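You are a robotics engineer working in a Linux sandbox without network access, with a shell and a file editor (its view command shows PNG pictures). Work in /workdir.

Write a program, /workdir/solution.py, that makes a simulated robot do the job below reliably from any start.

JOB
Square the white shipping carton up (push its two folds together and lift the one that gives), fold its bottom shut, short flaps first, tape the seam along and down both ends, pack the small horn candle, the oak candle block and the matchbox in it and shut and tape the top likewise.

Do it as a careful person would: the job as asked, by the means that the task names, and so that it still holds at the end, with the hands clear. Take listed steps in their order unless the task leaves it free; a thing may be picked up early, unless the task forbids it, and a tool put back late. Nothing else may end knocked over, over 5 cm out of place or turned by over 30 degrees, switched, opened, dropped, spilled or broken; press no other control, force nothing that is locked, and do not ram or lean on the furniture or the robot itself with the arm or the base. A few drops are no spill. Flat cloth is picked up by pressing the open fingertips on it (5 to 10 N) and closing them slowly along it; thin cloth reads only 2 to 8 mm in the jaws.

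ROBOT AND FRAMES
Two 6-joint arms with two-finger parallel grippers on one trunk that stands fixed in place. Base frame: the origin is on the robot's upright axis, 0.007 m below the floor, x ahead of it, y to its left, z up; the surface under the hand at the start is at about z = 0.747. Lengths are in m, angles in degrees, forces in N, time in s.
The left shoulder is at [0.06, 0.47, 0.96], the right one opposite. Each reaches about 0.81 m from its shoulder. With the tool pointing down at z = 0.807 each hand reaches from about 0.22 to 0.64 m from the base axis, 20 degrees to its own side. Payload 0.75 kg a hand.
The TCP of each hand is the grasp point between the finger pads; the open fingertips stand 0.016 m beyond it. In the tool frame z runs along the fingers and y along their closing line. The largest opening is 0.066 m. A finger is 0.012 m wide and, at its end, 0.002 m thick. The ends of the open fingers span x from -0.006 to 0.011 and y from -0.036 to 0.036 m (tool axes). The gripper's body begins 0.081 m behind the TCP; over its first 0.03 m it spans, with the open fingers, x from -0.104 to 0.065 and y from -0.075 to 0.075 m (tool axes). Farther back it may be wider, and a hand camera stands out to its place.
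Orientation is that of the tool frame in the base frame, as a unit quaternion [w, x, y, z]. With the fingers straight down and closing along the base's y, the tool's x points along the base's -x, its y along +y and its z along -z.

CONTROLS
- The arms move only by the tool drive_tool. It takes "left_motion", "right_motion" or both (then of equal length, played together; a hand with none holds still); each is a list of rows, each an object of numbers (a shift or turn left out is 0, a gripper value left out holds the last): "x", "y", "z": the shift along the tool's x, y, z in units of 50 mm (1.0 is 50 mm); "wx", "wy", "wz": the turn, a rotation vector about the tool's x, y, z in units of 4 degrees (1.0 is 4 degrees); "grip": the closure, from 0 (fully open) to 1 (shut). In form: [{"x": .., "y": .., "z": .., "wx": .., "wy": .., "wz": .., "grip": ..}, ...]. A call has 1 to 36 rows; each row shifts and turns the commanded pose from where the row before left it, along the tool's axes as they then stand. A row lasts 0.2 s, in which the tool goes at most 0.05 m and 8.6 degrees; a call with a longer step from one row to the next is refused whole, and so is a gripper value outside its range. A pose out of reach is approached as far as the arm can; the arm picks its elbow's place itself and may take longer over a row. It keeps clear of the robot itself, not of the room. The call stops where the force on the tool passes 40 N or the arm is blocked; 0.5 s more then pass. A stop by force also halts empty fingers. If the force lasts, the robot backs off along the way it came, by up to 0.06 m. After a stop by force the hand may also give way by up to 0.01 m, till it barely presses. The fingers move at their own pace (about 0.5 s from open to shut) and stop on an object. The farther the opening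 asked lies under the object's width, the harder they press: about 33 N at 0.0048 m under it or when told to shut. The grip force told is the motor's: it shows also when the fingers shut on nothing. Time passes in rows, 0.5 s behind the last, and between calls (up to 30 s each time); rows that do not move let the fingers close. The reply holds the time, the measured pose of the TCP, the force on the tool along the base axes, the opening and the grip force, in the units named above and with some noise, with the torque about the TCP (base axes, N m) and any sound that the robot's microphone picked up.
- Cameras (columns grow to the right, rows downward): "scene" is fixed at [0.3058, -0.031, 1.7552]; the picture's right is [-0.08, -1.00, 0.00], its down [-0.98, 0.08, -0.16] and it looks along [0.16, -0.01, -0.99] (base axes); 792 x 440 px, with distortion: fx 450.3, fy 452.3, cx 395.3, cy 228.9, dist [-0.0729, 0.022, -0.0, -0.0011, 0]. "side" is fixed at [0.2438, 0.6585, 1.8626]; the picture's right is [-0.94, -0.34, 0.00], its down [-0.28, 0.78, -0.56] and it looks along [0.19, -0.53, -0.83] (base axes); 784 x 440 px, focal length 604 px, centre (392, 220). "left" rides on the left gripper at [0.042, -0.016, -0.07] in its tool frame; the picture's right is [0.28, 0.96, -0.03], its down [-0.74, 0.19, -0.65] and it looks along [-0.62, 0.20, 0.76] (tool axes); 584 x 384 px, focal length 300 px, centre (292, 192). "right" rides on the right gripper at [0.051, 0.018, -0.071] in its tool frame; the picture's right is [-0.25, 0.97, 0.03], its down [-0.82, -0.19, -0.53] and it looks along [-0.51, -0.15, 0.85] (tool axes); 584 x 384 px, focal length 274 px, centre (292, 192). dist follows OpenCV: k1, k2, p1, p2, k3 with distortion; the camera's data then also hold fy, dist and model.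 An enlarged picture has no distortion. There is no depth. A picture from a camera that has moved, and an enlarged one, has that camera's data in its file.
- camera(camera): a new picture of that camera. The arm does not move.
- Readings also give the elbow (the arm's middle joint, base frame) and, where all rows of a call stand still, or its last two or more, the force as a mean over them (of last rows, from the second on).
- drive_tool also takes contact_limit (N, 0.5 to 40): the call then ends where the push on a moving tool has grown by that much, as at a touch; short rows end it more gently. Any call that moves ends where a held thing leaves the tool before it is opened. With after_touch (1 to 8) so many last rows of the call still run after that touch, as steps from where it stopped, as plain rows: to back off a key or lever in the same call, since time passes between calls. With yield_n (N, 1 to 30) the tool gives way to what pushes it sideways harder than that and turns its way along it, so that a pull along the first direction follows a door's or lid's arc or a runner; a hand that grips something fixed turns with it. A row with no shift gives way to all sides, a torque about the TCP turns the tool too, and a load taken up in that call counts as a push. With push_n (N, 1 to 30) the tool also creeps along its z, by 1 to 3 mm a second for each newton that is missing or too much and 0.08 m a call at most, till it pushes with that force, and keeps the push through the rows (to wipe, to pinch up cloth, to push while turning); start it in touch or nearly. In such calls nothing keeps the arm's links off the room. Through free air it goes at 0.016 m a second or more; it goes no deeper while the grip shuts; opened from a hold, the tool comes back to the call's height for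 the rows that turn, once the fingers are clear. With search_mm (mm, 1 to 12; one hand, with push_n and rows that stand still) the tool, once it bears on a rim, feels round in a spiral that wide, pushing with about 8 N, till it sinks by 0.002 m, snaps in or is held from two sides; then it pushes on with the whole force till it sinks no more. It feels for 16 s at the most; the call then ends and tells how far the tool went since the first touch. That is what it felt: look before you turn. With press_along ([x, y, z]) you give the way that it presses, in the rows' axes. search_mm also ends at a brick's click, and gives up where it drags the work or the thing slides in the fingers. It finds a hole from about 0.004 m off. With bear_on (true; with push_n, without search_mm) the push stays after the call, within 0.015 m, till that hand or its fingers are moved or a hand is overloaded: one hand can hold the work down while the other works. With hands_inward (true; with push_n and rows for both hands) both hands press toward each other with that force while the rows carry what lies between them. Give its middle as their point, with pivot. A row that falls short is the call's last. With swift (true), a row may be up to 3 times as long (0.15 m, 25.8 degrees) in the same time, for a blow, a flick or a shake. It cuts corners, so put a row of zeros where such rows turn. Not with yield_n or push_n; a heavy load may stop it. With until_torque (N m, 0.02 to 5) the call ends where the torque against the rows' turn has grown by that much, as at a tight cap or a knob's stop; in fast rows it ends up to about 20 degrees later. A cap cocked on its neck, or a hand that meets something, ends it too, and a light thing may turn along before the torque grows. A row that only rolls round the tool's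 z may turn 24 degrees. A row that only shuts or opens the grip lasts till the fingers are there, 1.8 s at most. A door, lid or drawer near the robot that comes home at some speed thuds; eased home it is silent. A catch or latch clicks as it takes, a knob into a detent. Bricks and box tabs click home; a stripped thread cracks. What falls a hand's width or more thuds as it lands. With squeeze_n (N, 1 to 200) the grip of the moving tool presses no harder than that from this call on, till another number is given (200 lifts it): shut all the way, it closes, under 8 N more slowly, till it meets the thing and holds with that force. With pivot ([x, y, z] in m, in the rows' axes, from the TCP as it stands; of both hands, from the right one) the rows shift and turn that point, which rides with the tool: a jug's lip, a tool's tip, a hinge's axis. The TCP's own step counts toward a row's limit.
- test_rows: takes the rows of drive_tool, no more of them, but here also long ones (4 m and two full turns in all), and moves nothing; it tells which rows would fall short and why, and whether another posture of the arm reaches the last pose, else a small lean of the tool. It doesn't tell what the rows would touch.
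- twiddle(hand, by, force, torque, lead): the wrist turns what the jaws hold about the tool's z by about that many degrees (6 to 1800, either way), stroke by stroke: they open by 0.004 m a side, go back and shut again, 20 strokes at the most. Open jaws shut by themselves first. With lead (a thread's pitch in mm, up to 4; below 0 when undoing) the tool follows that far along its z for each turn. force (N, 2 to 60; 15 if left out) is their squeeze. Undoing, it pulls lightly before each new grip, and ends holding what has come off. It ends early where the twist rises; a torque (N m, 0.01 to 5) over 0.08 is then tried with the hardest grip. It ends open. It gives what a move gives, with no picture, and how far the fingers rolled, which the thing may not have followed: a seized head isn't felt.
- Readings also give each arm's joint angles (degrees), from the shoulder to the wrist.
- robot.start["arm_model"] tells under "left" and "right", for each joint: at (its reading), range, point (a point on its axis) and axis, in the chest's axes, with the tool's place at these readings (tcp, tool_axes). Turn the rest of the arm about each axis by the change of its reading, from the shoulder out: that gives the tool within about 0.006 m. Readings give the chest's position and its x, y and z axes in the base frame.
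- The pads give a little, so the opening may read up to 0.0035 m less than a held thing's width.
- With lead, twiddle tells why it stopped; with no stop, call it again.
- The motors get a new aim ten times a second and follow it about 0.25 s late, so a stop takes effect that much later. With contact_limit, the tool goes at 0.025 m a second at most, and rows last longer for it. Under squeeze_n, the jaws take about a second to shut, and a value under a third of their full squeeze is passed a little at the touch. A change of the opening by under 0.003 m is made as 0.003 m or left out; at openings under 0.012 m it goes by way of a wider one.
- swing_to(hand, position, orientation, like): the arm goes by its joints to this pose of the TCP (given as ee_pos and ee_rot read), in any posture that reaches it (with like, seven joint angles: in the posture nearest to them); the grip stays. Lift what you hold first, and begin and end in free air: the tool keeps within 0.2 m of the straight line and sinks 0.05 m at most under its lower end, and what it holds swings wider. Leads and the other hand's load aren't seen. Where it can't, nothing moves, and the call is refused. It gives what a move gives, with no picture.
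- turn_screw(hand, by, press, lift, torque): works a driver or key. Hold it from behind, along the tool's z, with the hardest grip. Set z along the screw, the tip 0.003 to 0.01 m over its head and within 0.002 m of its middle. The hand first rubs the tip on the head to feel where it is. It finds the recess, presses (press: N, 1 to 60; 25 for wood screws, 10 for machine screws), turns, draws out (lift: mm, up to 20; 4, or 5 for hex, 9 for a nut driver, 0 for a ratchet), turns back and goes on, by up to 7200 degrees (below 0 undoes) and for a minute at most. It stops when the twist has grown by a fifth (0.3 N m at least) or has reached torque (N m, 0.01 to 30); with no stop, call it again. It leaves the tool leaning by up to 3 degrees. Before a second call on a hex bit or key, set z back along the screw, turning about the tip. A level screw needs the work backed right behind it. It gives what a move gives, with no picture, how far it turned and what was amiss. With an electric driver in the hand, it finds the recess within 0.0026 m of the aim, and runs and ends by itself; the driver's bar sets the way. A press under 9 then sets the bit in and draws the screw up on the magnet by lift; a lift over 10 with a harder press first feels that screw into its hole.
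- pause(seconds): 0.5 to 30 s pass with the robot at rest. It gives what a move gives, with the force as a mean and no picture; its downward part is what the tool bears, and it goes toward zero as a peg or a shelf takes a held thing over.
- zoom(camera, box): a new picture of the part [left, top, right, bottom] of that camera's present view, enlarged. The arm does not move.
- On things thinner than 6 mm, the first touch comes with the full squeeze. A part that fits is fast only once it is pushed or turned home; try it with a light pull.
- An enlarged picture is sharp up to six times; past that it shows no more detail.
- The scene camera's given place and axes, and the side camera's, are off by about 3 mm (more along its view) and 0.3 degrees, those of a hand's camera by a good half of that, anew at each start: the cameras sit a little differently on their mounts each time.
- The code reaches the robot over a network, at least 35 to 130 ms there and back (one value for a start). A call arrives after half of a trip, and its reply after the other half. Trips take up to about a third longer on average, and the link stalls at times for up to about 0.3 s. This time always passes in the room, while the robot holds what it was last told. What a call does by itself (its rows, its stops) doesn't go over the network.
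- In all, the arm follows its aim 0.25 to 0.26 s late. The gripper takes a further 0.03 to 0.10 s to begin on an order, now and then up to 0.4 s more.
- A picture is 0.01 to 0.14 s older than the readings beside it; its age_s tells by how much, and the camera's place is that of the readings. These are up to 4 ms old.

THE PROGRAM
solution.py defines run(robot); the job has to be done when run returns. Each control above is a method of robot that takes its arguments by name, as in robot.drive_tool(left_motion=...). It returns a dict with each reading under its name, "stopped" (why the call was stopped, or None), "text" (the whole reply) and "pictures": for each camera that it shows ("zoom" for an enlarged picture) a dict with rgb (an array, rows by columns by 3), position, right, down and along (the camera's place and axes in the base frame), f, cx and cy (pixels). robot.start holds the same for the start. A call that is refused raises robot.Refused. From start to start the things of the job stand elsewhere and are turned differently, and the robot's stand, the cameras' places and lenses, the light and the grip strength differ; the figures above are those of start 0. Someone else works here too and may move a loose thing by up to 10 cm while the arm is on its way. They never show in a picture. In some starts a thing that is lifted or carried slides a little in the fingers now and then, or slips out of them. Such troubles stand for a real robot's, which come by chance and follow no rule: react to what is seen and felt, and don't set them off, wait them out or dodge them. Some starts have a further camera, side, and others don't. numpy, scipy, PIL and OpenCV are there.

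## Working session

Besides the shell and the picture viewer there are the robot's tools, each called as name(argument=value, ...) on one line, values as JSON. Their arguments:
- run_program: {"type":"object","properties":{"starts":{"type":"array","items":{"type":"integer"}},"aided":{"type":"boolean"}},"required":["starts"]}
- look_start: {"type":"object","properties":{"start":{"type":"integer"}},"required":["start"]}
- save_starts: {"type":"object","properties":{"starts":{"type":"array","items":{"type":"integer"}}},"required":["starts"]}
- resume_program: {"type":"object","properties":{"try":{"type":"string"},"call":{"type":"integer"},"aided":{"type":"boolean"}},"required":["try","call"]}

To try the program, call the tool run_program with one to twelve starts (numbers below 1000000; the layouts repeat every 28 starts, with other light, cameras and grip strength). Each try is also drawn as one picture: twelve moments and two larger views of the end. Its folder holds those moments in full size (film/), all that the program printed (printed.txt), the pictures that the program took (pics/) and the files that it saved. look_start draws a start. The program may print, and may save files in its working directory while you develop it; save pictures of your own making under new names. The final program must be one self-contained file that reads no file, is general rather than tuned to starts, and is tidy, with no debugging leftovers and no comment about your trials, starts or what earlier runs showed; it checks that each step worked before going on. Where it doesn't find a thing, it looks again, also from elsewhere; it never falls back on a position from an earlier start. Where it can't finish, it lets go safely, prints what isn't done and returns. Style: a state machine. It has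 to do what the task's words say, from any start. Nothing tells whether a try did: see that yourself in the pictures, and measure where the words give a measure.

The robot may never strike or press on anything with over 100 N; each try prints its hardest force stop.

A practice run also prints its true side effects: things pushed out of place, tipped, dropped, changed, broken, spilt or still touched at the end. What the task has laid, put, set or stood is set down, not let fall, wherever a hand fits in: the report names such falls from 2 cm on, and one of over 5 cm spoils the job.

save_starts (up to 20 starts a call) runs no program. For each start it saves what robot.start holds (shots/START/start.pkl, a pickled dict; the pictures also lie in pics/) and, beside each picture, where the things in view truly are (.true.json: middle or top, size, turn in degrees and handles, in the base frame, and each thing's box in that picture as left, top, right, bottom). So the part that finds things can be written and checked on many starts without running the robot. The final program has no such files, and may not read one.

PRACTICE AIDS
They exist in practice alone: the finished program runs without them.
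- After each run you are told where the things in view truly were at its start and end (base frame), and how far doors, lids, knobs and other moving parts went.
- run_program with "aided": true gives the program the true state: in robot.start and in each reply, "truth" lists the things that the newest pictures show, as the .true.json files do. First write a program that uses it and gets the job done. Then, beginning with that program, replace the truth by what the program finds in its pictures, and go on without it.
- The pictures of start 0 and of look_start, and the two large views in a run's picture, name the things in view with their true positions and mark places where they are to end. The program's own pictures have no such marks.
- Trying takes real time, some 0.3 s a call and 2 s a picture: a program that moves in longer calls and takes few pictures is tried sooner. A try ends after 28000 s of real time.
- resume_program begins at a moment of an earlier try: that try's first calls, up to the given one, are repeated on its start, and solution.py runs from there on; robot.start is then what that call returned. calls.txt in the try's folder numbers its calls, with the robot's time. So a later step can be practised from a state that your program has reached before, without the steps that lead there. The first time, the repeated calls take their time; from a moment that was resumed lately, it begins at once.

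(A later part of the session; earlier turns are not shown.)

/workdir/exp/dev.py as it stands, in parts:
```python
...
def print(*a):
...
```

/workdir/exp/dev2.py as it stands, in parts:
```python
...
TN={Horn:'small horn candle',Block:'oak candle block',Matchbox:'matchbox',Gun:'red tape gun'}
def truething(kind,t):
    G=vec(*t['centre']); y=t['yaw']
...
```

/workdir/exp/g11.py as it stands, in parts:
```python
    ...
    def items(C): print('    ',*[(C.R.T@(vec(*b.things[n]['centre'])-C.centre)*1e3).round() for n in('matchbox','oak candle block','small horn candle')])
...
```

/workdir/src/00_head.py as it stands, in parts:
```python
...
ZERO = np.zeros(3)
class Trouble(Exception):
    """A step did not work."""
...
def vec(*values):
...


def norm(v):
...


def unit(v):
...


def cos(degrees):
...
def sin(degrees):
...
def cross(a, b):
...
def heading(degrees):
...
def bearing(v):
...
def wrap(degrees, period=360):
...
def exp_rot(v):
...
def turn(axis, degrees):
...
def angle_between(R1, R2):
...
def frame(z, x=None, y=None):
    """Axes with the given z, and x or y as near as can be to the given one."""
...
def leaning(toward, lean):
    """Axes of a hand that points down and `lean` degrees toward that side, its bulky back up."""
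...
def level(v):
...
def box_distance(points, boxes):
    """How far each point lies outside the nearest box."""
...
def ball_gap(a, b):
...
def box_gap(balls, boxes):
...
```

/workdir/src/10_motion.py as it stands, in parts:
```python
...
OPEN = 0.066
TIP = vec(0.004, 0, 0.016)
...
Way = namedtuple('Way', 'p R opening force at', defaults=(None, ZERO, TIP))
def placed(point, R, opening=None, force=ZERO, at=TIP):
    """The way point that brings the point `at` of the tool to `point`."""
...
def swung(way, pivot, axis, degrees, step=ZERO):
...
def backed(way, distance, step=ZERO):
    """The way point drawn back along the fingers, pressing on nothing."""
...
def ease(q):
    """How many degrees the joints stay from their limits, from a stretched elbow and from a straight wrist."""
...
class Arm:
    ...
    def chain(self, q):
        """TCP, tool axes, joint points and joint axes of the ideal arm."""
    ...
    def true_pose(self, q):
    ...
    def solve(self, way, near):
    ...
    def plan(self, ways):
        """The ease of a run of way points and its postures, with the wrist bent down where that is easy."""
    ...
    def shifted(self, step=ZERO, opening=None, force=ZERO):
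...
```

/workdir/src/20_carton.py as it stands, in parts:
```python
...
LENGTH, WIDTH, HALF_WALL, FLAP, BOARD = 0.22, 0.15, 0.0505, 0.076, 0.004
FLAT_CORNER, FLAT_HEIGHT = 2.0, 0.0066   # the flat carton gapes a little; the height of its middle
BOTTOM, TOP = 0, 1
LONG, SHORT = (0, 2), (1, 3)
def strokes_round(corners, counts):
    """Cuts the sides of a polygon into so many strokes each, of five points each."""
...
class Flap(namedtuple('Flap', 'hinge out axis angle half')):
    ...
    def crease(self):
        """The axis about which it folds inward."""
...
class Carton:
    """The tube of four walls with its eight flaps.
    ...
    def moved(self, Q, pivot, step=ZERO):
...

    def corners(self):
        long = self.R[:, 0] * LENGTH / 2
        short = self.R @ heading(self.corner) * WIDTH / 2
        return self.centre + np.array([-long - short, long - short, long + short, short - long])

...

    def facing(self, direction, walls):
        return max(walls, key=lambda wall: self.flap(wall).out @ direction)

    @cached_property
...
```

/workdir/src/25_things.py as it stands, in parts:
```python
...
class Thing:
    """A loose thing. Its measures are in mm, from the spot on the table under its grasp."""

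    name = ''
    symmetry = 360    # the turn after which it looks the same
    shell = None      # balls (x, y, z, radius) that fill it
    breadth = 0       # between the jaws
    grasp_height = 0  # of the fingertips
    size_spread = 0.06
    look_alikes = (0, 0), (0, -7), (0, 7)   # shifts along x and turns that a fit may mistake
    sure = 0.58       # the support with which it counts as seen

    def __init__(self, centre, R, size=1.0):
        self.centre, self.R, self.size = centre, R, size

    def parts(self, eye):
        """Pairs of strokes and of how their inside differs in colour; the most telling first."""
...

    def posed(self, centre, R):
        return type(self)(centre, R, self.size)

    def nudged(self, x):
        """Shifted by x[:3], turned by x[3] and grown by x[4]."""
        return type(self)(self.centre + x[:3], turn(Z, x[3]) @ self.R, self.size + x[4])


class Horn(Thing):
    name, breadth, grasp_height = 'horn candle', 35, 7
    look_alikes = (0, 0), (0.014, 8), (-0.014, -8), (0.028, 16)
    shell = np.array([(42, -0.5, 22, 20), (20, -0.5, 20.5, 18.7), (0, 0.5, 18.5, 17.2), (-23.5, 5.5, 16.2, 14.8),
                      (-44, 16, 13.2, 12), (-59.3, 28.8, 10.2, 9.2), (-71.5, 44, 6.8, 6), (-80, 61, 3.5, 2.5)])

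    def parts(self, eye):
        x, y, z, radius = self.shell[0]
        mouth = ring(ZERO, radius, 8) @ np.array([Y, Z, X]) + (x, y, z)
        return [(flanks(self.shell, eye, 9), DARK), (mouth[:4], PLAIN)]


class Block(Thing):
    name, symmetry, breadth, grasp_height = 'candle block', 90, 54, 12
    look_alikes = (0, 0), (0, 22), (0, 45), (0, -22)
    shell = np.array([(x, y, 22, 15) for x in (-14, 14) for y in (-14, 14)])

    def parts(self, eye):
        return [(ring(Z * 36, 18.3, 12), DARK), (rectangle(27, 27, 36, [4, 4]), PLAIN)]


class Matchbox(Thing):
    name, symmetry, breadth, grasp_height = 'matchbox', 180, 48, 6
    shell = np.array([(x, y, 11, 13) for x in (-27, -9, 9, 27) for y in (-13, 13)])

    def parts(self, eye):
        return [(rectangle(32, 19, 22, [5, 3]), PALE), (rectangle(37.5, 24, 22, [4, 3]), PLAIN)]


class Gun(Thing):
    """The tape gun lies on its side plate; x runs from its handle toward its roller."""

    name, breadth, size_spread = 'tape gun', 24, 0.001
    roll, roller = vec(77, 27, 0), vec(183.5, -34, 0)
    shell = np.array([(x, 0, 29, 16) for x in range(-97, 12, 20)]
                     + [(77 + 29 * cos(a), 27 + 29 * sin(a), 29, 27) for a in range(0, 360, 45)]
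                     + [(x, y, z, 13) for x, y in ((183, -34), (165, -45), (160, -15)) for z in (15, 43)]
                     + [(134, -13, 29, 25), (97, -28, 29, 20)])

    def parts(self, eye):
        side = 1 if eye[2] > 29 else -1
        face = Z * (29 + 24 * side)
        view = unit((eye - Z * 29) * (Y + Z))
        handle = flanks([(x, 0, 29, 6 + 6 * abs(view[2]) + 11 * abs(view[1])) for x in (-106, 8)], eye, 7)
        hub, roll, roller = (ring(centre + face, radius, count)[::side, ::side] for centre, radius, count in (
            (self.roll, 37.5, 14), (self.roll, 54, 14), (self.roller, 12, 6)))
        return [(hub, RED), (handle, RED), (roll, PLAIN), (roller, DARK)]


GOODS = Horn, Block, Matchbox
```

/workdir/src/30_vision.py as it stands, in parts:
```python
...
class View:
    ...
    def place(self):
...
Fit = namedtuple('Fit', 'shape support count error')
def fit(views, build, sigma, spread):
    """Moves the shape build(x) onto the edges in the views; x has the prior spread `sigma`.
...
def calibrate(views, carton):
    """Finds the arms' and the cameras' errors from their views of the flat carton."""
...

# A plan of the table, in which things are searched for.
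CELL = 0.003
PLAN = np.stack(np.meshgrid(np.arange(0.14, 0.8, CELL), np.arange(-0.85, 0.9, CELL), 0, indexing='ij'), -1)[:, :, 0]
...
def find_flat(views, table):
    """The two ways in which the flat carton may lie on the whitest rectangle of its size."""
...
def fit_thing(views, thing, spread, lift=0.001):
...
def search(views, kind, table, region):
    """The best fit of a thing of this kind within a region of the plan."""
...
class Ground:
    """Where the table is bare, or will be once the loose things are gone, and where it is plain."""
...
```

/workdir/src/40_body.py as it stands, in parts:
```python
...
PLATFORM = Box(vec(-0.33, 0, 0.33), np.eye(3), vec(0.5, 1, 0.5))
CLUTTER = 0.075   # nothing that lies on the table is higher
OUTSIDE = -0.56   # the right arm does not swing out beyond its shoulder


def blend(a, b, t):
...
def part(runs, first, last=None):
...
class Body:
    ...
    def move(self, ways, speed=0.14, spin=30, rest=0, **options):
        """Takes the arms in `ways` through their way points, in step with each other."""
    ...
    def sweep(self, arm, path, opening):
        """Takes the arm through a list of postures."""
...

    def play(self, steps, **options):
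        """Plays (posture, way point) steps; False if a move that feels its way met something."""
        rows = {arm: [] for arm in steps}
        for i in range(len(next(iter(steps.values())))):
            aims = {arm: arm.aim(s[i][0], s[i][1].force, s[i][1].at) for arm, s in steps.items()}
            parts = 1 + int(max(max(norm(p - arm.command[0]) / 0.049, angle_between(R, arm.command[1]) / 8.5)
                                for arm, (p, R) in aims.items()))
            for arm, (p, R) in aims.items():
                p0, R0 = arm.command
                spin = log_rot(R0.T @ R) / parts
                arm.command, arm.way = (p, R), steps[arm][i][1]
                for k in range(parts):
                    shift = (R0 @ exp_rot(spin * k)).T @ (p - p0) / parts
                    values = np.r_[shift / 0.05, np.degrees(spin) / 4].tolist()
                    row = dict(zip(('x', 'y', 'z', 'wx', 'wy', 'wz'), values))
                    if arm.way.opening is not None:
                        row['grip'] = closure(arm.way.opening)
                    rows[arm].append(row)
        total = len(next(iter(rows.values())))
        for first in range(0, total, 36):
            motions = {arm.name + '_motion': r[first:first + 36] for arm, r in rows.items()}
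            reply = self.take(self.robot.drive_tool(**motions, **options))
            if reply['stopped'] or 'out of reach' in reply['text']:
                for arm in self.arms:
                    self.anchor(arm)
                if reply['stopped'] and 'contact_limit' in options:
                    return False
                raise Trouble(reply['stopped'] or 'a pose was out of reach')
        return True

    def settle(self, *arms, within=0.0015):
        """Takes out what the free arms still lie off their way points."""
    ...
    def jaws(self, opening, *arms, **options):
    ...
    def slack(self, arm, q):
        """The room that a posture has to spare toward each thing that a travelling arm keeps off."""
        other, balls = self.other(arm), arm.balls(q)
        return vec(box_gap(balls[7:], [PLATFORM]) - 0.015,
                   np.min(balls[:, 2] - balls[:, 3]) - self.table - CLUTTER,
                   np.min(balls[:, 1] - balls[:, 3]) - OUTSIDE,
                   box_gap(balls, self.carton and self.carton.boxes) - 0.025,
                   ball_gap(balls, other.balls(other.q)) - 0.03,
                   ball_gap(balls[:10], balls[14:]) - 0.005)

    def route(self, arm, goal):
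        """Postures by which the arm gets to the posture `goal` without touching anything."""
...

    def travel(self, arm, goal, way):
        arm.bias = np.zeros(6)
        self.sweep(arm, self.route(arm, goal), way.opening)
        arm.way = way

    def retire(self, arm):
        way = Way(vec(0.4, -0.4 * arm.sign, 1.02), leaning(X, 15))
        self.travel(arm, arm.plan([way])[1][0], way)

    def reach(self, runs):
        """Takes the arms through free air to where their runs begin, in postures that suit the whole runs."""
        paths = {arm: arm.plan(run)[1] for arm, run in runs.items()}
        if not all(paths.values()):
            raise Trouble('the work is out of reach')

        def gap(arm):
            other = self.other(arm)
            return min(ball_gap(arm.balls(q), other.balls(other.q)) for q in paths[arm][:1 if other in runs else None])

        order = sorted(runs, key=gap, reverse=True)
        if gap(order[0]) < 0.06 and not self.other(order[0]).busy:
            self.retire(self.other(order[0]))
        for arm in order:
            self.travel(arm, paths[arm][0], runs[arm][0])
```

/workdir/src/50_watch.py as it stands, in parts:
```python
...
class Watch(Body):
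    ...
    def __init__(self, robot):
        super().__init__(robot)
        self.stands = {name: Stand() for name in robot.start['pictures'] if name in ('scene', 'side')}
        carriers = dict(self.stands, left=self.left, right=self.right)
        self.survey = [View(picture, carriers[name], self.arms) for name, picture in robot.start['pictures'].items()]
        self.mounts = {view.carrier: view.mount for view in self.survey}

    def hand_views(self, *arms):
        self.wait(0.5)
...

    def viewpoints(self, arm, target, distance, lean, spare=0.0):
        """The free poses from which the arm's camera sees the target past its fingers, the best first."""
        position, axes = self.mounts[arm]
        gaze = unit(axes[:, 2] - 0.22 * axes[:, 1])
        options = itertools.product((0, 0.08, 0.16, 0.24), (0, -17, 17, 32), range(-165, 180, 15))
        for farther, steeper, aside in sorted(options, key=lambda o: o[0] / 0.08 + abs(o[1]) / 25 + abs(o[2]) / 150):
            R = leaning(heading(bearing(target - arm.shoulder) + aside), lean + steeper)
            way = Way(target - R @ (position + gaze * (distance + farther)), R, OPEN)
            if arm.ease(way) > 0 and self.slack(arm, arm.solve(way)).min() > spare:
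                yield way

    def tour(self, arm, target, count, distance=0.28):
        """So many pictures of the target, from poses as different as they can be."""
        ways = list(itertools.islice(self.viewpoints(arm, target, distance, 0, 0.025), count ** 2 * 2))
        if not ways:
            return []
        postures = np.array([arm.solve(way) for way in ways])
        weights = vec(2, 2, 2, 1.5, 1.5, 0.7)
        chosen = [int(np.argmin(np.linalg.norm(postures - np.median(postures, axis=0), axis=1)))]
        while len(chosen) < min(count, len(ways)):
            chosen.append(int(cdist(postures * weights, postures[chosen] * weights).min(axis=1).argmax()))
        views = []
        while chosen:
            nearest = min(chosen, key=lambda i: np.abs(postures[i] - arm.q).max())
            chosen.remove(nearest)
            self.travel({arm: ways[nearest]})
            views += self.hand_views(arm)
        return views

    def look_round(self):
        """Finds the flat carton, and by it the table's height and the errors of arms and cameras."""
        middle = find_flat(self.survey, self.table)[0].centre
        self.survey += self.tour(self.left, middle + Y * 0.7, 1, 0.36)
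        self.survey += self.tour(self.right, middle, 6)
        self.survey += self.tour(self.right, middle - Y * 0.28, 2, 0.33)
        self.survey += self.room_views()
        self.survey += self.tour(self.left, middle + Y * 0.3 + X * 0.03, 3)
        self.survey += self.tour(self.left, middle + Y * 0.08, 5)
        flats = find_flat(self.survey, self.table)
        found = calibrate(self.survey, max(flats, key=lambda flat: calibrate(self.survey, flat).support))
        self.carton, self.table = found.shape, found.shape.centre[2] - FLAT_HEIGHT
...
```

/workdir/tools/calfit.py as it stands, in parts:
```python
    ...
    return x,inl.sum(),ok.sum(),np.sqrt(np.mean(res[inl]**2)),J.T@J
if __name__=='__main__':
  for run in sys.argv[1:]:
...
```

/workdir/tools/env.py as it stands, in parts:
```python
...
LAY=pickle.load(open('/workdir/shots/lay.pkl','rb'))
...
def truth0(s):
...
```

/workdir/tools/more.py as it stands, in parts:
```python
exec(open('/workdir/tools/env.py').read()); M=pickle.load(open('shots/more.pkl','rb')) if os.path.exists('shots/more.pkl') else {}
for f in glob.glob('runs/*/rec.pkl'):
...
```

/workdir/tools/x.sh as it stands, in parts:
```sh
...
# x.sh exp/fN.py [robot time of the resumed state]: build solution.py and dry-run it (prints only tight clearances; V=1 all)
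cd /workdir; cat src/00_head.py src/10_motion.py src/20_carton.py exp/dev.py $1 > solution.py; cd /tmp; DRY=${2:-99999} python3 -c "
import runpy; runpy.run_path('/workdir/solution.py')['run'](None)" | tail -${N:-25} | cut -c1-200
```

```bash
cd /workdir && python3 - <<'E'
p='src/25_things.py'; s=open(p).read()
s=s.replace("""    grasp_height = 0  # of the fingertips
""","""    fingertips = 0, 0 # how far ahead of its spot and how high they take it
    turns = (0,)      # the ways round in which a hand can take it
    squeeze, weight, balance = 12, 0.5, ZERO
""")
s=s.replace("""    def posed(self, centre, R):
        return type(self)(centre, R, self.size)
""","""    def grasp(self, turned, lean, roll=0):
        \"\"\"The way point at which the open jaws stand round it.\"\"\"
        toward = heading(bearing(self.R[:, 0]) + turned)
        opening = min(OPEN, self.width + 0.026)
        ahead, height = vec(*self.fingertips) / 1000
        return placed(self.centre + toward * ahead + Z * (height + abs(sin(roll)) * opening / 2),
                      turn(toward, roll) @ leaning(toward, lean), opening)

    def carried(self, p, R):
        \"\"\"From a frame with this origin and these axes into the base frame.\"\"\"
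        return type(self)(p + R @ self.centre, R @ self.R, self.size)

    def gripped(self, p, R):
        return self.carried(-p @ R, R.T)
""")
s=s.replace("name, breadth, grasp_height = 'horn candle', 35, 7","name, breadth, fingertips, turns = 'horn candle', 35, (0, 7), (-8,)")
s=s.replace("name, symmetry, breadth, grasp_height = 'candle block', 90, 54, 12","name, symmetry, breadth, fingertips, turns = 'candle block', 90, 54, (10, 12), (0, 90, 180, 270)")
s=s.replace("name, symmetry, breadth, grasp_height = 'matchbox', 180, 48, 6","name, symmetry, breadth, fingertips, turns = 'matchbox', 180, 48, (-8, 7), (0, 180)")
s=s.replace("""    name, breadth, size_spread = 'tape gun', 24, 0.001
""","""    name, breadth, fingertips, size_spread = 'tape gun', 24, (10, 11), 0.001
    squeeze, weight, balance = 200, 4.5, vec(62, 5, 29)
    lean = 38   # so taken, the handle's tail bears on the hand and the gun cannot droop
""")
open(p,'w').write(s)

p='src/20_carton.py'; s=open(p).read()
s=s.replace("""    def corners(self):""","""    def nudged(self, x):
        \"\"\"Shifted by x[:3], turned by x[3:6], opened by x[6] and with its flaps folded on by the rest.\"\"\"
        rise = self.R[2] @ (heading(self.corner + x[6]) - heading(self.corner)) * WIDTH / 2
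        return Carton(self.centre + x[:3] + Z * rise, exp_rot(np.radians(x[3:6])) @ self.R,
                      self.corner + x[6], self.folds + x[7:].reshape(2, 4))

    def resting(self, table):
        \"\"\"Set level on the table.\"\"\"
        up = max(np.vstack([self.R.T, -self.R.T]), key=lambda axis: axis[2])
        tilt = cross(up, Z)
        carton = self.moved(exp_rot(tilt / np.sinc(np.arcsin(norm(tilt)) / np.pi)), self.centre)
        lowest = min(box.centre[2] - np.abs(box.R[2]) @ box.half for box in carton.boxes)
        return carton.moved(np.eye(3), ZERO, Z * (table - lowest))

    def opened(self, corner):
        return Carton(self.centre, self.R, corner, self.folds)

    def folded(self, walls, angles):
        \"\"\"With the upper flaps of these walls at other angles.\"\"\"
        carton = self.opened(self.corner)
        carton.folds[self.upper, list(walls)] = angles
        return carton

    def stood(self, x, y, yaw):
        \"\"\"Slid to that place and turned the shorter way till it runs along that yaw.\"\"\"
        return self.moved(turn(Z, wrap(yaw - bearing(self.R[:, 0]), 180)), self.centre, level(vec(x, y, 0) - self.centre))

    def lengthwise(self, direction):
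        \"\"\"Its long axis, by the end that points more in that direction.\"\"\"
        return unit(level(self.R[:, 0])) * np.sign(self.R[:, 0] @ direction)

    def corners(self):""")
s=s.replace("""    def facing(self, direction, walls):
        return max(walls, key=lambda wall: self.flap(wall).out @ direction)
""","""    def facing(self, direction, walls, end=None):
        return max((self.flap(wall, end) for wall in walls), key=lambda flap: flap.out @ direction)

    @property
    def lid(self):
        \"\"\"The middle of its upper side when that is shut.\"\"\"
        return self.centre + self.flap(0).axis * (HALF_WALL + BOARD / 2)
""")
open(p,'w').write(s)

p='src/40_body.py'; s=open(p).read()
s=s.replace("""OUTSIDE = -0.56   # the right arm does not swing out beyond its shoulder
""","""OUTSIDE = -0.56   # the right arm does not swing out beyond its shoulder
BACK = 0.67       # tall things stand at the back of the table
""")
s=s.replace("""                   box_gap(balls, self.carton and""","""                   BACK - np.max(balls[:, 0] + balls[:, 3]),
                   box_gap(balls, self.carton and""")
open(p,'w').write(s)

p='src/30_vision.py'; s=open(p).read()
s=s.replace("""# A plan of the table, in which""","""def fit_carton(views, carton, spread, loose=1.0):
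    \"\"\"Fits the carton's pose; `loose` tells how far its walls and flaps may have swung.\"\"\"
    folds = np.full((2, 4), 3.0)
    folds[carton.upper] = 10
    return fit(views, carton.nudged, np.r_[spread * 2, spread * 2, 0.002, 1.5, 1.5, 8, 6 * loose, folds.ravel() * loose], spread)


# A plan of the table, in which""")
open(p,'w').write(s)

p='src/50_watch.py'; s=open(p).read()
i=s.index("    def viewpoints(")
s=s[:i].replace("""        self.mounts = {view.carrier: view.mount for view in self.survey}
""","""        self.mounts = {view.carrier: view.mount for view in self.survey}
        self.ground, self.things, self.sighting = None, {}, []
""")+'''    def viewpoints(self, arm, target, distance, lean, spare=0.0):
        """The free postures from which the arm's camera sees the target past its fingers, the best first."""
        position, axes = self.mounts[arm]
        gaze = unit(axes[:, 2] - 0.22 * axes[:, 1])
        options = itertools.product((0, 0.08, 0.16, 0.24), (0, -17, 17, 32), range(-165, 180, 15))
        for farther, steeper, aside in sorted(options, key=lambda o: o[0] / 0.08 + abs(o[1]) / 25 + abs(o[2]) / 150):
            R = leaning(heading(bearing(target - arm.shoulder) + aside), lean + steeper)
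            easy, path = arm.plan([Way(target - R @ (position + gaze * (distance + farther)), R)])
            if easy > 0 and path[0][4] > 0 and self.slack(arm, path[0]).min() > spare:
                yield path[0]

    def tour(self, arm, target, count, distance=0.28):
        """So many pictures of the target, from poses as different as they can be."""
        postures = np.array(list(itertools.islice(self.viewpoints(arm, target, distance, 0, 0.025), count ** 2 * 2)))
        if not len(postures):
            return []
        weights = vec(2, 2, 2, 1.5, 1.5, 0.7)
        chosen = [int(np.argmin(np.linalg.norm(postures - np.median(postures, axis=0), axis=1)))]
        while len(chosen) < min(count, len(postures)):
            chosen.append(int(cdist(postures * weights, postures[chosen] * weights).min(axis=1).argmax()))
        views = []
        while chosen:
            nearest = min(chosen, key=lambda i: np.abs(postures[i] - arm.q).max())
            chosen.remove(nearest)
            self.travel(arm, postures[nearest], OPEN)
            views += self.hand_views(arm)
        return views

    def look_at(self, target, distance, lean):
        """Pictures of the target from the fixed cameras and from each free hand."""
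        arms = []
        for arm in sorted(self.arms, key=lambda arm: norm(arm.way.p - target)):
            posture = None if arm.busy else next(self.viewpoints(arm, target, distance, lean), None)
            if posture is not None:
                self.travel(arm, posture, OPEN)
                arms.append(arm)
        return self.hand_views(*arms) + self.room_views(target)

    def look_round(self):
        """Finds the flat carton, and by it the table's height and the errors of arms and cameras."""
        middle = find_flat(self.survey, self.table)[0].centre
        self.survey += self.tour(self.left, vec(0.48, 0.6, self.table), 2, 0.36)
        self.survey += self.tour(self.right, middle, 6)
        self.survey += self.tour(self.right, middle - Y * 0.28, 2, 0.33)
        self.survey += self.room_views()
        self.survey += self.tour(self.left, middle + Y * 0.3 + X * 0.03, 3)
        self.survey += self.tour(self.left, middle + Y * 0.08, 5)
        flats = find_flat(self.survey, self.table)
        found = calibrate(self.survey, max(flats, key=lambda flat: calibrate(self.survey, flat).support))
        if found.support < 0.4:
            raise Trouble('the flat carton is not to be seen')
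        self.carton, self.table = found.shape, found.shape.centre[2] - FLAT_HEIGHT
        self.ground = Ground(self.survey, self.table, self.carton)
        for arm in self.arms:
            arm.way = Way(*arm.true_pose(arm.q))

    def clutter(self, but=None):
        """Balls that fill the loose things on the table."""
        return np.vstack([vec(9, 9, 9, 0)] + [thing.balls for kind, thing in self.things.items() if kind is not but])

    def seek(self, views, kind, region):
        """Searches a region of the plan, beside the carton and the other things."""
        points = PLAN[region] + Z * (self.table + 0.006)
        region[region] = ((box_distance(points, self.carton.boxes) > 0.006)
                          & (cdist(points[:, :2], self.clutter(kind)[:, :2]).min(axis=1) > 0.03))
        return search(views, kind, self.table, region)

    def find(self, kind, near=None):
        """Finds a thing anywhere on the table, or near where it was, from more and more sides."""
        if near is None:
            views, region = list(self.survey), self.ground.room > (-0.04 if kind is Gun else 0.005)
        else:
            views, region = self.look_at(near, 0.3, 0), np.linalg.norm(PLAN - level(near), axis=2) < 0.17
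        for count in (2, 3, 0):
            found = self.seek(views, kind, region)
            if found.support > kind.sure * (1 if count else 0.75):
                self.things[kind] = found.shape
                return
            target = found.shape.centre if near is None else near
            views += self.tour(self.left if target[1] > 0 else self.right, target, count, 0.25)
        raise Trouble('the %s is not to be seen' % kind.name)

    def see_thing(self, kind, arm):
        """Makes sure from close by that a thing still lies where it was."""
        thing = self.things[kind]
        found = fit_thing(self.hand_views(arm), thing, 0.006)
        if found.support > 0.45 and found.count >= 8:
            self.things[kind] = found.shape
        else:
            self.find(kind, thing.centre)

    def see_carton(self, *guesses):
        """Looks at the carton and takes the guess that turns out right, corrected."""
        guesses = [guess.resting(self.table) for guess in guesses or [self.carton]]
        self.carton = guesses[0]
        self.sighting = self.look_at(self.carton.centre + Z * 0.03, 0.36, 15)
        self.carton = self.recognise(self.sighting, guesses).shape

    def recognise(self, views, guesses):
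        return max((fit_carton(views, guess, 0.02) for guess in guesses), key=lambda found: found.support)

    def glance(self, *arms):
        """Makes sure from where the hands are that the carton still stands where it was."""
        views = self.hand_views(*arms) + self.room_views(self.carton.centre)
        found = fit_carton(views, self.carton, 0.008, 0.3)
        if found.support > 0.35 and np.abs(found.shape.corners() - self.carton.corners()).max() < 0.007:
            self.carton = fit_carton(views + self.sighting, found.shape, 0.002, 0.3).shape
        else:
            self.see_carton()
'''
open(p,'w').write(s)

p='src/40_body.py'; s=open(p).read()
s=s.replace('''    def travel(self, arm, goal, way):
        arm.bias = np.zeros(6)
        self.sweep(arm, self.route(arm, goal), way.opening)
        arm.way = way

    def retire(self, arm):
        way = Way(vec(0.4, -0.4 * arm.sign, 1.02), leaning(X, 15))
        self.travel(arm, arm.plan([way])[1][0], way)
''','''    def travel(self, arm, goal, opening=None):
        arm.bias = np.zeros(6)
        self.sweep(arm, self.route(arm, goal), opening)

    def retire(self, arm):
        self.travel(arm, arm.postures(Way(vec(0.4, -0.4 * arm.sign, 1.02), leaning(X, 15)))[0])
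''').replace("self.travel(arm, paths[arm][0], runs[arm][0])","self.travel(arm, paths[arm][0], runs[arm][0].opening)")
s=s.replace('''    def play(self, steps''','''    def wring(self, arm, points, goal):
        """Turns the wrist over by its joints, on the way through these points of `goal.at` to the goal."""
        postures = arm.postures(goal)
        if not postures:
            raise Trouble('the %s hand cannot reach %s' % (arm.name, np.round(goal.p, 3)))
        last = min(postures, key=lambda q: norm(q - arm.q))
        points = np.array([arm.way.p + arm.way.R @ goal.at, *points, goal.p + goal.R @ goal.at])
        steps, q = [], arm.q
        for t in np.linspace(0, 1, 12 + int(np.abs(last - arm.q).max() / 0.15))[1:]:
            target = [np.interp(t, np.linspace(0, 1, len(points)), values) for values in points.T]
            q = np.r_[q[:3], (arm.q + (last - arm.q) * t)[3:]]
            for _ in range(4):
                p, R = arm.true_pose(q)
                point, (joints, axes) = p + R @ goal.at, arm.chain(q)[2:]
                q[:3] += np.linalg.solve(np.cross(axes[:3], point - joints[:3]).T, target - point)
            steps.append((q, Way(*arm.true_pose(q), at=goal.at)))
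        self.play({arm: steps})

    def play(self, steps''')
open(p,'w').write(s)
E
cat > src/55_hands.py <<'E'


# ---------------------------------------------------------------- handling

PAD = vec(0.004, 0, 0)             # where the fingers pinch a flap
HEEL = vec(0.011, 0, 0.016)        # the corner of a leaning fingertip that touches down
TOE = vec(-0.003, 0, 0.016)        # and the one that leads
GRASP_LEANS = 25, 15, 35


class Hands(Watch):
    """Chooses among ways of doing a thing, and takes and puts down loose things."""

    def merit(self, runs, but=None):
        """How many degrees of the joints, or millimetres of room, runs of way points have to spare."""
        plans = {arm: arm.plan(run) for arm, run in runs.items()}
        worst = min(easy for easy, _ in plans.values())
        if worst < -20:
            return worst
        balls = [[arm.balls(q, way.opening) for q, way in zip(plans[arm][1], run)] for arm, run in runs.items()]
        gaps = [ball_gap(a, b) - 0.005 for a, b in zip(*balls)] if len(balls) == 2 else []
        swept = np.vstack([b[7:] for path in balls for b in path])
        gaps += [box_gap(swept, [PLATFORM]) - 0.003, ball_gap(swept, self.clutter(but))]
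        return min(worst, 1000 * min(gaps))

    def choose(self, build, options, but=None):
        """The merit of the first options with which build() gives easy runs, or else of the best, and the options."""
        tried = []
        for option in itertools.product(*options):
            tried.append((self.merit(build(*option), but), option))
            if tried[-1][0] > 4:
                break
        return max(tried, key=lambda t: t[0])

    def approach(self, build, *options, kind=None):
        """Brings the hands to where the runs of build() begin and looks again from there; gives the runs."""
        for _ in range(4):
            option = self.choose(build, options, kind)[1]
            runs = build(*option)
            self.reach(runs)
            if kind:
                self.see_thing(kind, *runs)
            else:
                self.glance(*runs)
            runs = build(*option)
            if all(norm(run[0].p - arm.way.p) < 0.02 and angle_between(run[0].R, arm.way.R) < 12
                   for arm, run in runs.items()):
                return runs
        raise Trouble('the work does not stay in its place')

    def descend(self, runs, speed=0.06):
        """Goes exactly to the second way points of the runs and slowly on through the rest."""
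        self.move(part(runs, 0, 2))
        self.settle(*runs)
        self.move(part(runs, 2), speed)

    def grasp_run(self, arm, thing, *option):
        way = thing.grasp(*option)
        return {arm: [backed(way, 0.09), backed(way, 0.04), way, backed(way, 0, Z * 0.085)]}

    def pick(self, arm, kind, *options):
        runs = self.approach(lambda *option: self.grasp_run(arm, self.things[kind], *option), *options, kind=kind)
        self.descend(part(runs, 0, 3))
        self.jaws(0, arm, squeeze_n=kind.squeeze)
        arm.grip, arm.busy = self.things[kind].gripped(*arm.way[:2]), True
        self.check_grip(arm)
        self.move({arm: arm.shifted(Z * 0.085)}, 0.06)
        self.check_grip(arm)

    def holds(self, arm):
        return arm.grip is not None and abs(arm.width + 0.002 - arm.grip.width) < 0.009

    def check_grip(self, arm):
        if not self.holds(arm):
            raise Trouble('the %s is not in the jaws' % arm.grip.name)

    def release(self, arm):
        arm.grip, arm.busy = None, False
        self.jaws(min(OPEN, arm.width + 0.016), arm, squeeze_n=200)

    def laying_run(self, arm, thing):
        way = placed(thing.centre, thing.R @ arm.grip.R.T, at=arm.grip.centre)
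        return {arm: [backed(way, 0, Z * 0.085), way]}

    def put(self, arm, thing):
        """Lays what the arm holds down in the pose of `thing`."""
        runs = self.laying_run(arm, thing)
        self.reach(runs)
        self.check_grip(arm)
        self.move(runs, 0.06)
        self.things[type(thing)] = thing
        self.release(arm)
        self.move({arm: [backed(arm.way, 0.03), backed(arm.way, 0.03, Z * 0.06)]})

    def let_go(self):
        """Lays down what the hands carry, and takes them off the work."""
        for arm in self.arms:
            self.anchor(arm)
        for arm in self.arms:
            if not self.holds(arm):
                self.release(arm)
                self.move({arm: backed(arm.way, 0.03, Z * 0.03)}, 0.06)
        for arm in self.arms:
            if self.holds(arm):
                self.put(arm, self.things[type(arm.grip)])
E
cat > src/60_job.py <<'E'


# ---------------------------------------------------------------- the job

# Where the carton is worked on (x, y and yaws, the best first): with its ends, or its sides, toward the hands.
CROSSWISE = (0.385, 0.4, 0.37, 0.415), (-0.045, -0.03, -0.06, -0.075), (-90,)
LENGTHWISE = (0.4, 0.415, 0.43), (-0.09, -0.075, -0.105), (-18,)
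# Where each thing goes in the carton (to the right, away from the robot), and how the hand rolls to get there.
BERTHS = {Horn: (-0.008, -0.04, -20), Block: (-0.015, 0.036, 20), Matchbox: (0.06, 0.038, 20)}


class Job(Hands):
    """The states. Each does one step, looks whether it worked, and gives the next state."""

    def __init__(self, robot):
        super().__init__(robot)
        self.packed = []

    # -- making room

    def survey(self):
        for arm in self.arms:
            self.anchor(arm)
        self.look_round()
        for kind in (Gun,) + GOODS[::-1]:
            self.find(kind)
        self.ground.add(self.things.values())
        return self.clear

    def clear(self):
        """Moves the goods that lie in the way, or awkwardly, to a plain place in front of the left arm."""
        for kind in GOODS:
            thing = self.things[kind]
            handy = self.choose(lambda *o: self.grasp_run(self.left, thing, *o), (kind.turns, GRASP_LEANS[:1]), kind)[0]
            if handy < 2 or (thing.balls[:, 1] - thing.balls[:, 3]).min() < 0.16 or box_gap(thing.balls, self.carton.boxes) < 0.07:
                self.park(kind)
                return self.clear
        return self.align

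    def park(self, kind):
        arm = self.left
        turns = [turned + half for half in (0, 180) for turned in kind.turns]
        self.pick(arm, kind, turns, (25, 10, 40, 55), (0, 10, -10))
        spots = PLAN[::5, ::5][self.ground.plain[::5, ::5]]
        spots = spots[(spots[:, 0] > 0.4) & (spots[:, 1] > 0.25) & (cdist(spots, level(self.clutter(kind)[:, :3])).min(axis=1) > 0.11)]
        for spot in sorted(spots, key=lambda spot: norm(spot - vec(0.47, 0.55, 0)))[:200:3]:
            for yaw in range(0, 360, 30):
                thing = kind(spot + Z * (self.table + 0.003), turn(Z, yaw), arm.grip.size)
                if (self.merit(self.laying_run(arm, thing), kind) > 3
                        and any(arm.plan(self.grasp_run(arm, thing, t, GRASP_LEANS[0])[arm])[0] > 8 for t in kind.turns)):
                    return self.put(arm, thing)
        raise Trouble('there is no free place for the %s' % kind.name)

    def align(self):
        return self.open_up

    def spot(self, carton, xs, ys, yaws):
        """The carton at the first of these places where it has room."""
        def room(placed_carton):
            feet = strokes_round(placed_carton.corners(), [2] * 4).reshape(-1, 3)
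            return min(0.015, self.ground.margin(feet).min(), box_gap(self.clutter(), placed_carton.boxes) - 0.01)

        return max((carton.stood(*place) for place in itertools.product(xs, ys, yaws)), key=room)

    # -- squaring up

    def opening_runs(self, flat, aside):
        """The left hand stops the lower fold, the right pushes the other against it and lifts it."""
        u = unit(level(flat.R[:, 0]))
        stop = level(flat.corners()[0]) + Z * (self.table + 0.002) + cross(Z, u) * aside
        hinge = stop + u * LENGTH

        def left(out=0.0, up=0.0, push=0):
            return placed(stop - u * out + Z * up, leaning(u, 27), 0.05, u * push, TOE)

        def right(angle, out=0.0, up=0.0, push=0):
            fold = hinge + u * (WIDTH * cos(angle) + 0.0015) + Z * max(0, WIDTH * sin(angle) - 0.005)
            return placed(fold + u * out + Z * up, leaning(-u, np.clip(angle + 1, 10, 25)), 0.05, -u * push, TOE)

        start = flat.corner
        pairs = [(left(0.012, 0.08), right(start, 0.012, 0.08)), (left(0.009, 0.006), right(start, 0.009, 0.006))]
        strokes = [(0, 0), (0, 6), (3.5, 12), (5, 14), (6.5, 16), (9.5, 16), (14, 10), (20, 8), (35, 5), (50, 4),
                   (70, 3), (55, 0), (40, 0), (25, 0), (15, 0)]
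        pairs += [(left(push=push), right(max(angle, start), push=push)) for angle, push in strokes
                  if push == 0 or angle > start - 2.5]
        pairs += [(left(0.01), right(15, 0.01)), (left(0.01, 0.09), right(15, 0.01, 0.08))]
        return dict(zip(self.arms, map(list, zip(*pairs))))

    def open_up(self):
        runs = self.approach(lambda aside: self.opening_runs(self.carton, aside), (0, -0.015, 0.015))
        self.descend(part(runs, 0, -10), 0.015)
        self.move(part(runs, -10), 0.07)
        flat = self.carton
        self.see_carton(flat.opened(23), flat)
        return self.stand_up if self.carton.corner > 14 else self.open_up

    def standing_run(self, carton, slope):
        """The right hand slips a finger under the upper long bottom flap, pinches it and lets the carton hang."""
        flap, away = carton.flap(2, BOTTOM), -unit(level(carton.R[:, 2]))
        u = cross(away, Z)
        hinge = flap.hinge + u * ((carton.centre - flap.hinge) @ u)
        pinch = hinge + (Z * sin(slope) - away * cos(slope)) * 0.04

        def hand(angle):
            return frame(away * cos(angle) - Z * sin(angle), x=u)

        finger = TIP + Y * OPEN / 2
        run = [placed(hinge - away * back + Z * up, hand(slope), OPEN, at=finger)
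               for back, up in ((0.09, 0.05), (0.09, -0.015), (0.062, -0.015))]
        run.append(placed(pinch, hand(slope), OPEN, at=PAD))
        run += [placed(pinch + Z * up + away * ahead, hand(slope + (90 - slope) * t), 0, at=PAD)
                for t, up, ahead in ((0, 0.03, 0.01), (0.1, 0.08, 0.03), (0.5, 0.14, 0.05), (1, 0.17, 0.06))]
        return {self.right: run}

    def stand_up(self):
        arm = self.right
        runs = self.approach(lambda slope: self.standing_run(self.carton, slope), (45, 55, 62))
        self.descend(part(runs, 0, 4), 0.08)
        self.pinch(arm)
        self.move(part(runs, 4), 0.08)
        lying = self.carton
        hanging = Carton(ZERO, frame(Z, x=lying.R[:, 0]), 20).resting(self.table)
        goal = self.spot(hanging, (0.39, 0.37, 0.41), (-0.045, -0.03, -0.07, -0.095, -0.12), (-100,))
        flap = goal.flap(2)
        point = flap.point(0.04) + flap.crease * ((goal.centre - flap.hinge) @ flap.crease)
        down = placed(point, frame(-Z, x=goal.R[:, 0]), at=PAD)
        self.move({arm: backed(down, 0.04)}, 0.08)
        self.wait(6)
        self.settle(arm)
        self.move({arm: down}, 0.03)
        self.jaws(0.02, arm)
        self.move({arm: backed(down, 0.075)}, 0.07)
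        self.see_carton(goal, lying)
        return self.square if self.carton.R[2, 2] > 0.9 else self.stand_up

    def pinch(self, *arms):
        self.jaws(0, *arms, squeeze_n=200)
        if not all(0.001 < arm.width < 0.007 for arm in arms):
            raise Trouble('the flap is not in the jaws')

    def square(self):
        """Each hand pinches a short flap, and both swing the walls well past square and back."""
        def build(lean):
            start = self.carton
            goal = self.spot(start.opened(90), *CROSSWISE)

            def ways(corner, t, up, opening=0.0):
                turned = wrap(bearing(goal.R[:, 0]) - bearing(start.R[:, 0]))
                carton = start.moved(turn(Z, turned * t), start.centre, (goal.centre - start.centre) * t).opened(corner)
                R = leaning(heading(bearing(carton.R[:, 0]) + corner), lean)
                return [placed(carton.facing(-Y * arm.sign, SHORT, BOTTOM).point(0.054, 0) + Z * up, R, opening, at=PAD)
                        if False else placed(carton.flap(2 - arm.sign).point(0.054, 0) + Z * up, R, opening, at=PAD)
                        for arm in self.arms]

            pairs = [ways(start.corner, 0, up, 0.025) for up in (0.08, 0.048, 0)]
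            pairs += [ways(start.corner + (158 - start.corner) * t, t, 0.006) for t in np.linspace(0, 1, 7)]
            pairs += [ways(corner, 1, 0.006) for corner in (125, 90)] + [ways(90, 1, 0)]
            return dict(zip(self.arms, map(list, zip(*pairs))))

        runs = self.approach(build, (0, 6, 12, 18))
        goal = self.spot(self.carton.opened(88), *CROSSWISE)
        self.descend(part(runs, 0, 3))
        self.pinch(*self.arms)
        self.move(part(runs, 3, -3))
        self.wait(4)
        self.move(part(runs, -3))
        self.leave(0.05, *self.arms)
        self.see_carton(goal)
        return self.fold_short if abs(self.carton.corner - 90) < 6 else self.square

    def leave(self, opening, *arms):
        """Opens the jaws and draws them off the flaps."""
        self.jaws(opening, *arms)
        self.move({arm: backed(arm.way, 0.06) for arm in arms}, 0.1)

    # -- moving the standing carton

    def bring(self, station):
        """Takes the carton by a long flap and swings it round to its place."""
        goal = self.spot(self.carton, *station)
        if np.abs(goal.corners() - self.carton.corners()).max() < 0.016:
            return

        def build(arm, side, end, lean):
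            flap = self.carton.facing(-(X + Y) * side, LONG)
            R = frame(-flap.along(np.clip(flap.angle, -25, 25)), x=flap.crease * end) @ turn(Y, -lean)
            way = placed(flap.point(0.052), R, 0.03 + 0.0006 * max(0, flap.angle - 25), at=PAD)
            turned, step = wrap(bearing(goal.R[:, 0]) - bearing(self.carton.R[:, 0])), level(goal.centre - self.carton.centre)
            return {arm: [backed(way, 0.08), backed(way, 0.05), way]
                    + [swung(way._replace(opening=0), self.carton.centre, Z, turned * t, step * t + Z * 0.004 * (t < 1))
                       for t in np.linspace(0, 1, 7)]}

        runs = self.approach(build, self.arms[::-1], (1, -1), (1, -1), (0, 12, -12, 24))
        self.descend(part(runs, 0, 3))
        self.pinch(*runs)
        self.move(part(runs, 3))
        self.leave(0.03, *runs)
        self.see_carton(goal)

    # -- flaps

    def upper_folds(self, walls):
        return self.carton.folds[self.carton.upper, list(walls)]

    def fold_short(self):
        """Pushes both short flaps far in and holds them there, so that they spring back to level."""
        self.bring(CROSSWISE)

        def run(arm):
            flap = self.carton.facing(-Y * arm.sign, SHORT)
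            away = flap.crease * np.sign(flap.crease[0])

            def way(angle, push=0, up=0.0):
                lean, radius = np.interp(angle, (-20, 60, 90), (50, 22, 8)), np.interp(angle, (30, 90), (0.055, 0.035))
                R = frame(-Z * cos(lean) - flap.out * sin(lean) + away * sin(np.interp(angle, (60, 90), (0, 8))), x=-away)
                normal = flap.normal(angle)
                return placed(flap.point(radius, angle) + normal * 0.004 + Z * up, R, 0, -normal * push)

            return ([way(min(flap.angle, 70) - 18, up=0.04), way(min(flap.angle, 85) - 15), way(flap.angle)]
                    + [way(angle, np.interp(angle, (30, 90), (4, 7))) for angle in np.linspace(flap.angle + 10, 145, 8)]
                    + [way(120), way(100), way(70), way(70, up=0.09)])

        runs = self.approach(lambda: {arm: run(arm) for arm in self.arms})
        self.descend(part(runs, 0, -4), 0.05)
        self.wait(20)
        self.move(part(runs, -4), 0.07)
        self.see_carton(self.carton.folded(SHORT, 88))
        return self.fold_long if self.upper_folds(SHORT).min() > 80 else self.fold_short

    def fold_long(self):
        """Folds both long flaps shut and holds them, so that they spring back only part of the way."""
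        self.bring(LENGTHWISE)

        def run(arm):
            flap = self.carton.facing(-Y * arm.sign, LONG)

            def way(angle, push=0, out=0.0, up=0.0):
                normal = flap.normal(angle)
                return placed(flap.point(0.06, angle) + normal * 0.003 + flap.out * out + Z * up,
                              leaning(-flap.out, np.interp(angle, (-20, 10), (70, 55))), 0.06, -normal * push, HEEL)

            return ([way(flap.angle, 0, 0.05, 0.06), way(flap.angle, 0, 0.02, 0.005), way(flap.angle)]
                    + [way(angle, 5) for angle in np.linspace(flap.angle + 5, 90, 8)] + [way(90, 10)]
                    + [way(70), way(50), way(30), way(30, 0, 0.06, 0.04)])

        runs = self.approach(lambda: {arm: run(arm) for arm in self.arms})
        self.descend(part(runs, 0, -4), 0.04)
        self.wait(15)
        self.move(part(runs, -4), 0.07)
        self.see_carton(self.carton.folded(LONG, 53))
        return self.tape if self.upper_folds(LONG).min() > 40 else self.fold_long

    def flare(self):
        """Bends the top flaps outward, to make room for the hand."""
        for walls, station in ((LONG, None), (SHORT, CROSSWISE)):
            if self.upper_folds(walls).max() < -12:
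                continue
            if station:
                self.bring(station)

            def run(arm, nearer, lean):
                flap = self.carton.facing(-Y * arm.sign, walls)
                away = flap.crease * np.sign(flap.crease[0])

                def way(angle, tilt, opening=0.0, radius=0.052):
                    return placed(flap.point(radius, angle) - away * nearer, turn(flap.crease, tilt) @ leaning(away, lean),
                                  opening, at=PAD)

                first = way(flap.angle, -12, 0.05, 0.07)
                return ([backed(first, 0.065), backed(first, 0.035), first, way(min(flap.angle, 5), -12, 0.05)]
                        + [way(angle, angle) for angle in (-12, -30, -45, -35, -22)])

            runs = self.approach(lambda *option: {arm: run(arm, *option) for arm in self.arms},
                                 (0, 0.03, 0.06) if walls is LONG else (0, 0.025), (0, 12, 24))
            self.descend(part(runs, 0, 4))
            self.pinch(*self.arms)
            self.move(part(runs, 4, -2))
            self.wait(4)
            self.move(part(runs, -2))
            self.leave(0.025, *self.arms)
            self.see_carton(self.carton.folded(walls, -21))
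            return self.flare
        self.bring(CROSSWISE)
        return self.pack

    def turn_over(self):
        """The right hand pinches a long top flap by its near edge, rolls the carton over and sets it down."""
        left, right = self.arms
        self.bring(((0.475, 0.49), (-0.06, -0.04, -0.08), (-10,))) if False else None

        def build(pitch, x, y, yaw):
            carton = self.carton
            u = carton.lengthwise(X)
            a = cross(Z, u)
            edge = level(carton.facing(a, LONG, TOP).point(0.055)) - u * 0.088 + Z * (self.table + 0.018)
            R = leaning(u, 90 - pitch)
            press = placed(carton.lid - u * 0.02 + a * 0.035, leaning(-a, 40), 0.06, at=HEEL)
            pressing = press._replace(force=-Z * 14)
            run = [placed(edge - u * back + Z * up, R, 0.024, u * push)
                   for back, up, push in ((0.05, 0.07, 0), (0.04, 0.012, 0), (0.028, 0, 0), (0, 0, 4))]
            middle = R.T @ (level(carton.centre) + Z * (self.table + 0.09) - edge) + TIP
            run.append(placed(edge + Z * 0.05, R, 0))
            for t in np.linspace(0.125, 1, 8):
                R = leaning(heading(bearing(u) * (1 - t) + yaw * t), 90 - pitch * (1 - t)) @ turn(Z, -180 * t)
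                run.append(placed(level(carton.centre) * (1 - t) + vec(x, y, 0) * t + Z * (self.table + 0.17), R, 0, at=middle))
            u, a = heading(yaw), heading(yaw + 90)
            foot = vec(x, y, self.table) - a * 0.077 + u * 0.114
            run += [placed(foot + turn(a, tilt) @ (Z * 0.163 - u * 0.202), R, 0) for tilt in np.linspace(pitch, 0, 4)]
            return {left: [backed(press, 0, Z * 0.06), backed(press, 0, Z * 0.015), pressing, pressing], right: run}

        runs = self.approach(build, (30, 35, 40, 45), (0.44, 0.46), (-0.05, -0.08), (10, 0))
        self.descend(part(runs, 0, 4), 0.03)
        self.pinch(right)
        self.move({left: [left.shifted(), backed(left.way, 0.06, Z * 0.03)], right: right.shifted()})
        self.retire(left)
        self.move({right: runs[right][4]}, 0.06)
        self.move({right: runs[right][5:-4]}, spin=25)
        self.move({right: runs[right][-4:]}, 0.05)
        u = right.way.R[:, 2]
        carton = self.carton
        centre = right.point() + u * 0.088 + cross(Z, u) * 0.077
        goal = carton.moved(turn(carton.R[:, 0], 180), carton.centre).stood(*centre[:2], bearing(u))
        self.jaws(0.02, right)
        self.move({right: [backed(right.way, 0.035, Z * 0.01), backed(right.way, 0.03, Z * 0.1)]}, 0.08)
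        self.see_carton(goal, carton)
        return self.flare if self.carton.upper == TOP else self.turn_over

    # -- packing

    def packing_run(self, kind):
        grip = self.left.grip
        along, across, roll = BERTHS[kind]
        u = self.carton.lengthwise(-Y)
        lean = np.degrees(np.arccos(-grip.R[2, 2]))
        floor = level(self.carton.centre) + Z * (self.table + 0.008)
        berth = placed(floor + u * along + cross(Z, u) * across + Z * abs(sin(roll)) * grip.width / 2,
                       turn(u, roll) @ leaning(u, lean), at=grip.centre)
        aside = -u * (along + 0.03)
        return {self.left: [backed(berth, 0, Z * 0.19 + aside), backed(berth, 0, Z * 0.08 + aside * 0.35), berth,
                            backed(berth, 0, turn(u, roll) @ Z * 0.04 - u * 0.01), backed(berth, 0, Z * 0.19 + aside)]}

    def pack(self):
        arm = self.left
        for kind in GOODS:
            if kind in self.packed:
                continue
            self.pick(arm, kind, kind.turns, GRASP_LEANS)
            self.see_carton()
            runs = self.packing_run(kind)
            self.reach(runs)
            self.descend(part(runs, 0, 3), 0.05)
            self.check_grip(arm)
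            self.release(arm)
            self.packed.append(kind)
            del self.things[kind]
            self.move(part(runs, 3), 0.08)
            return self.pack
        self.see_carton()
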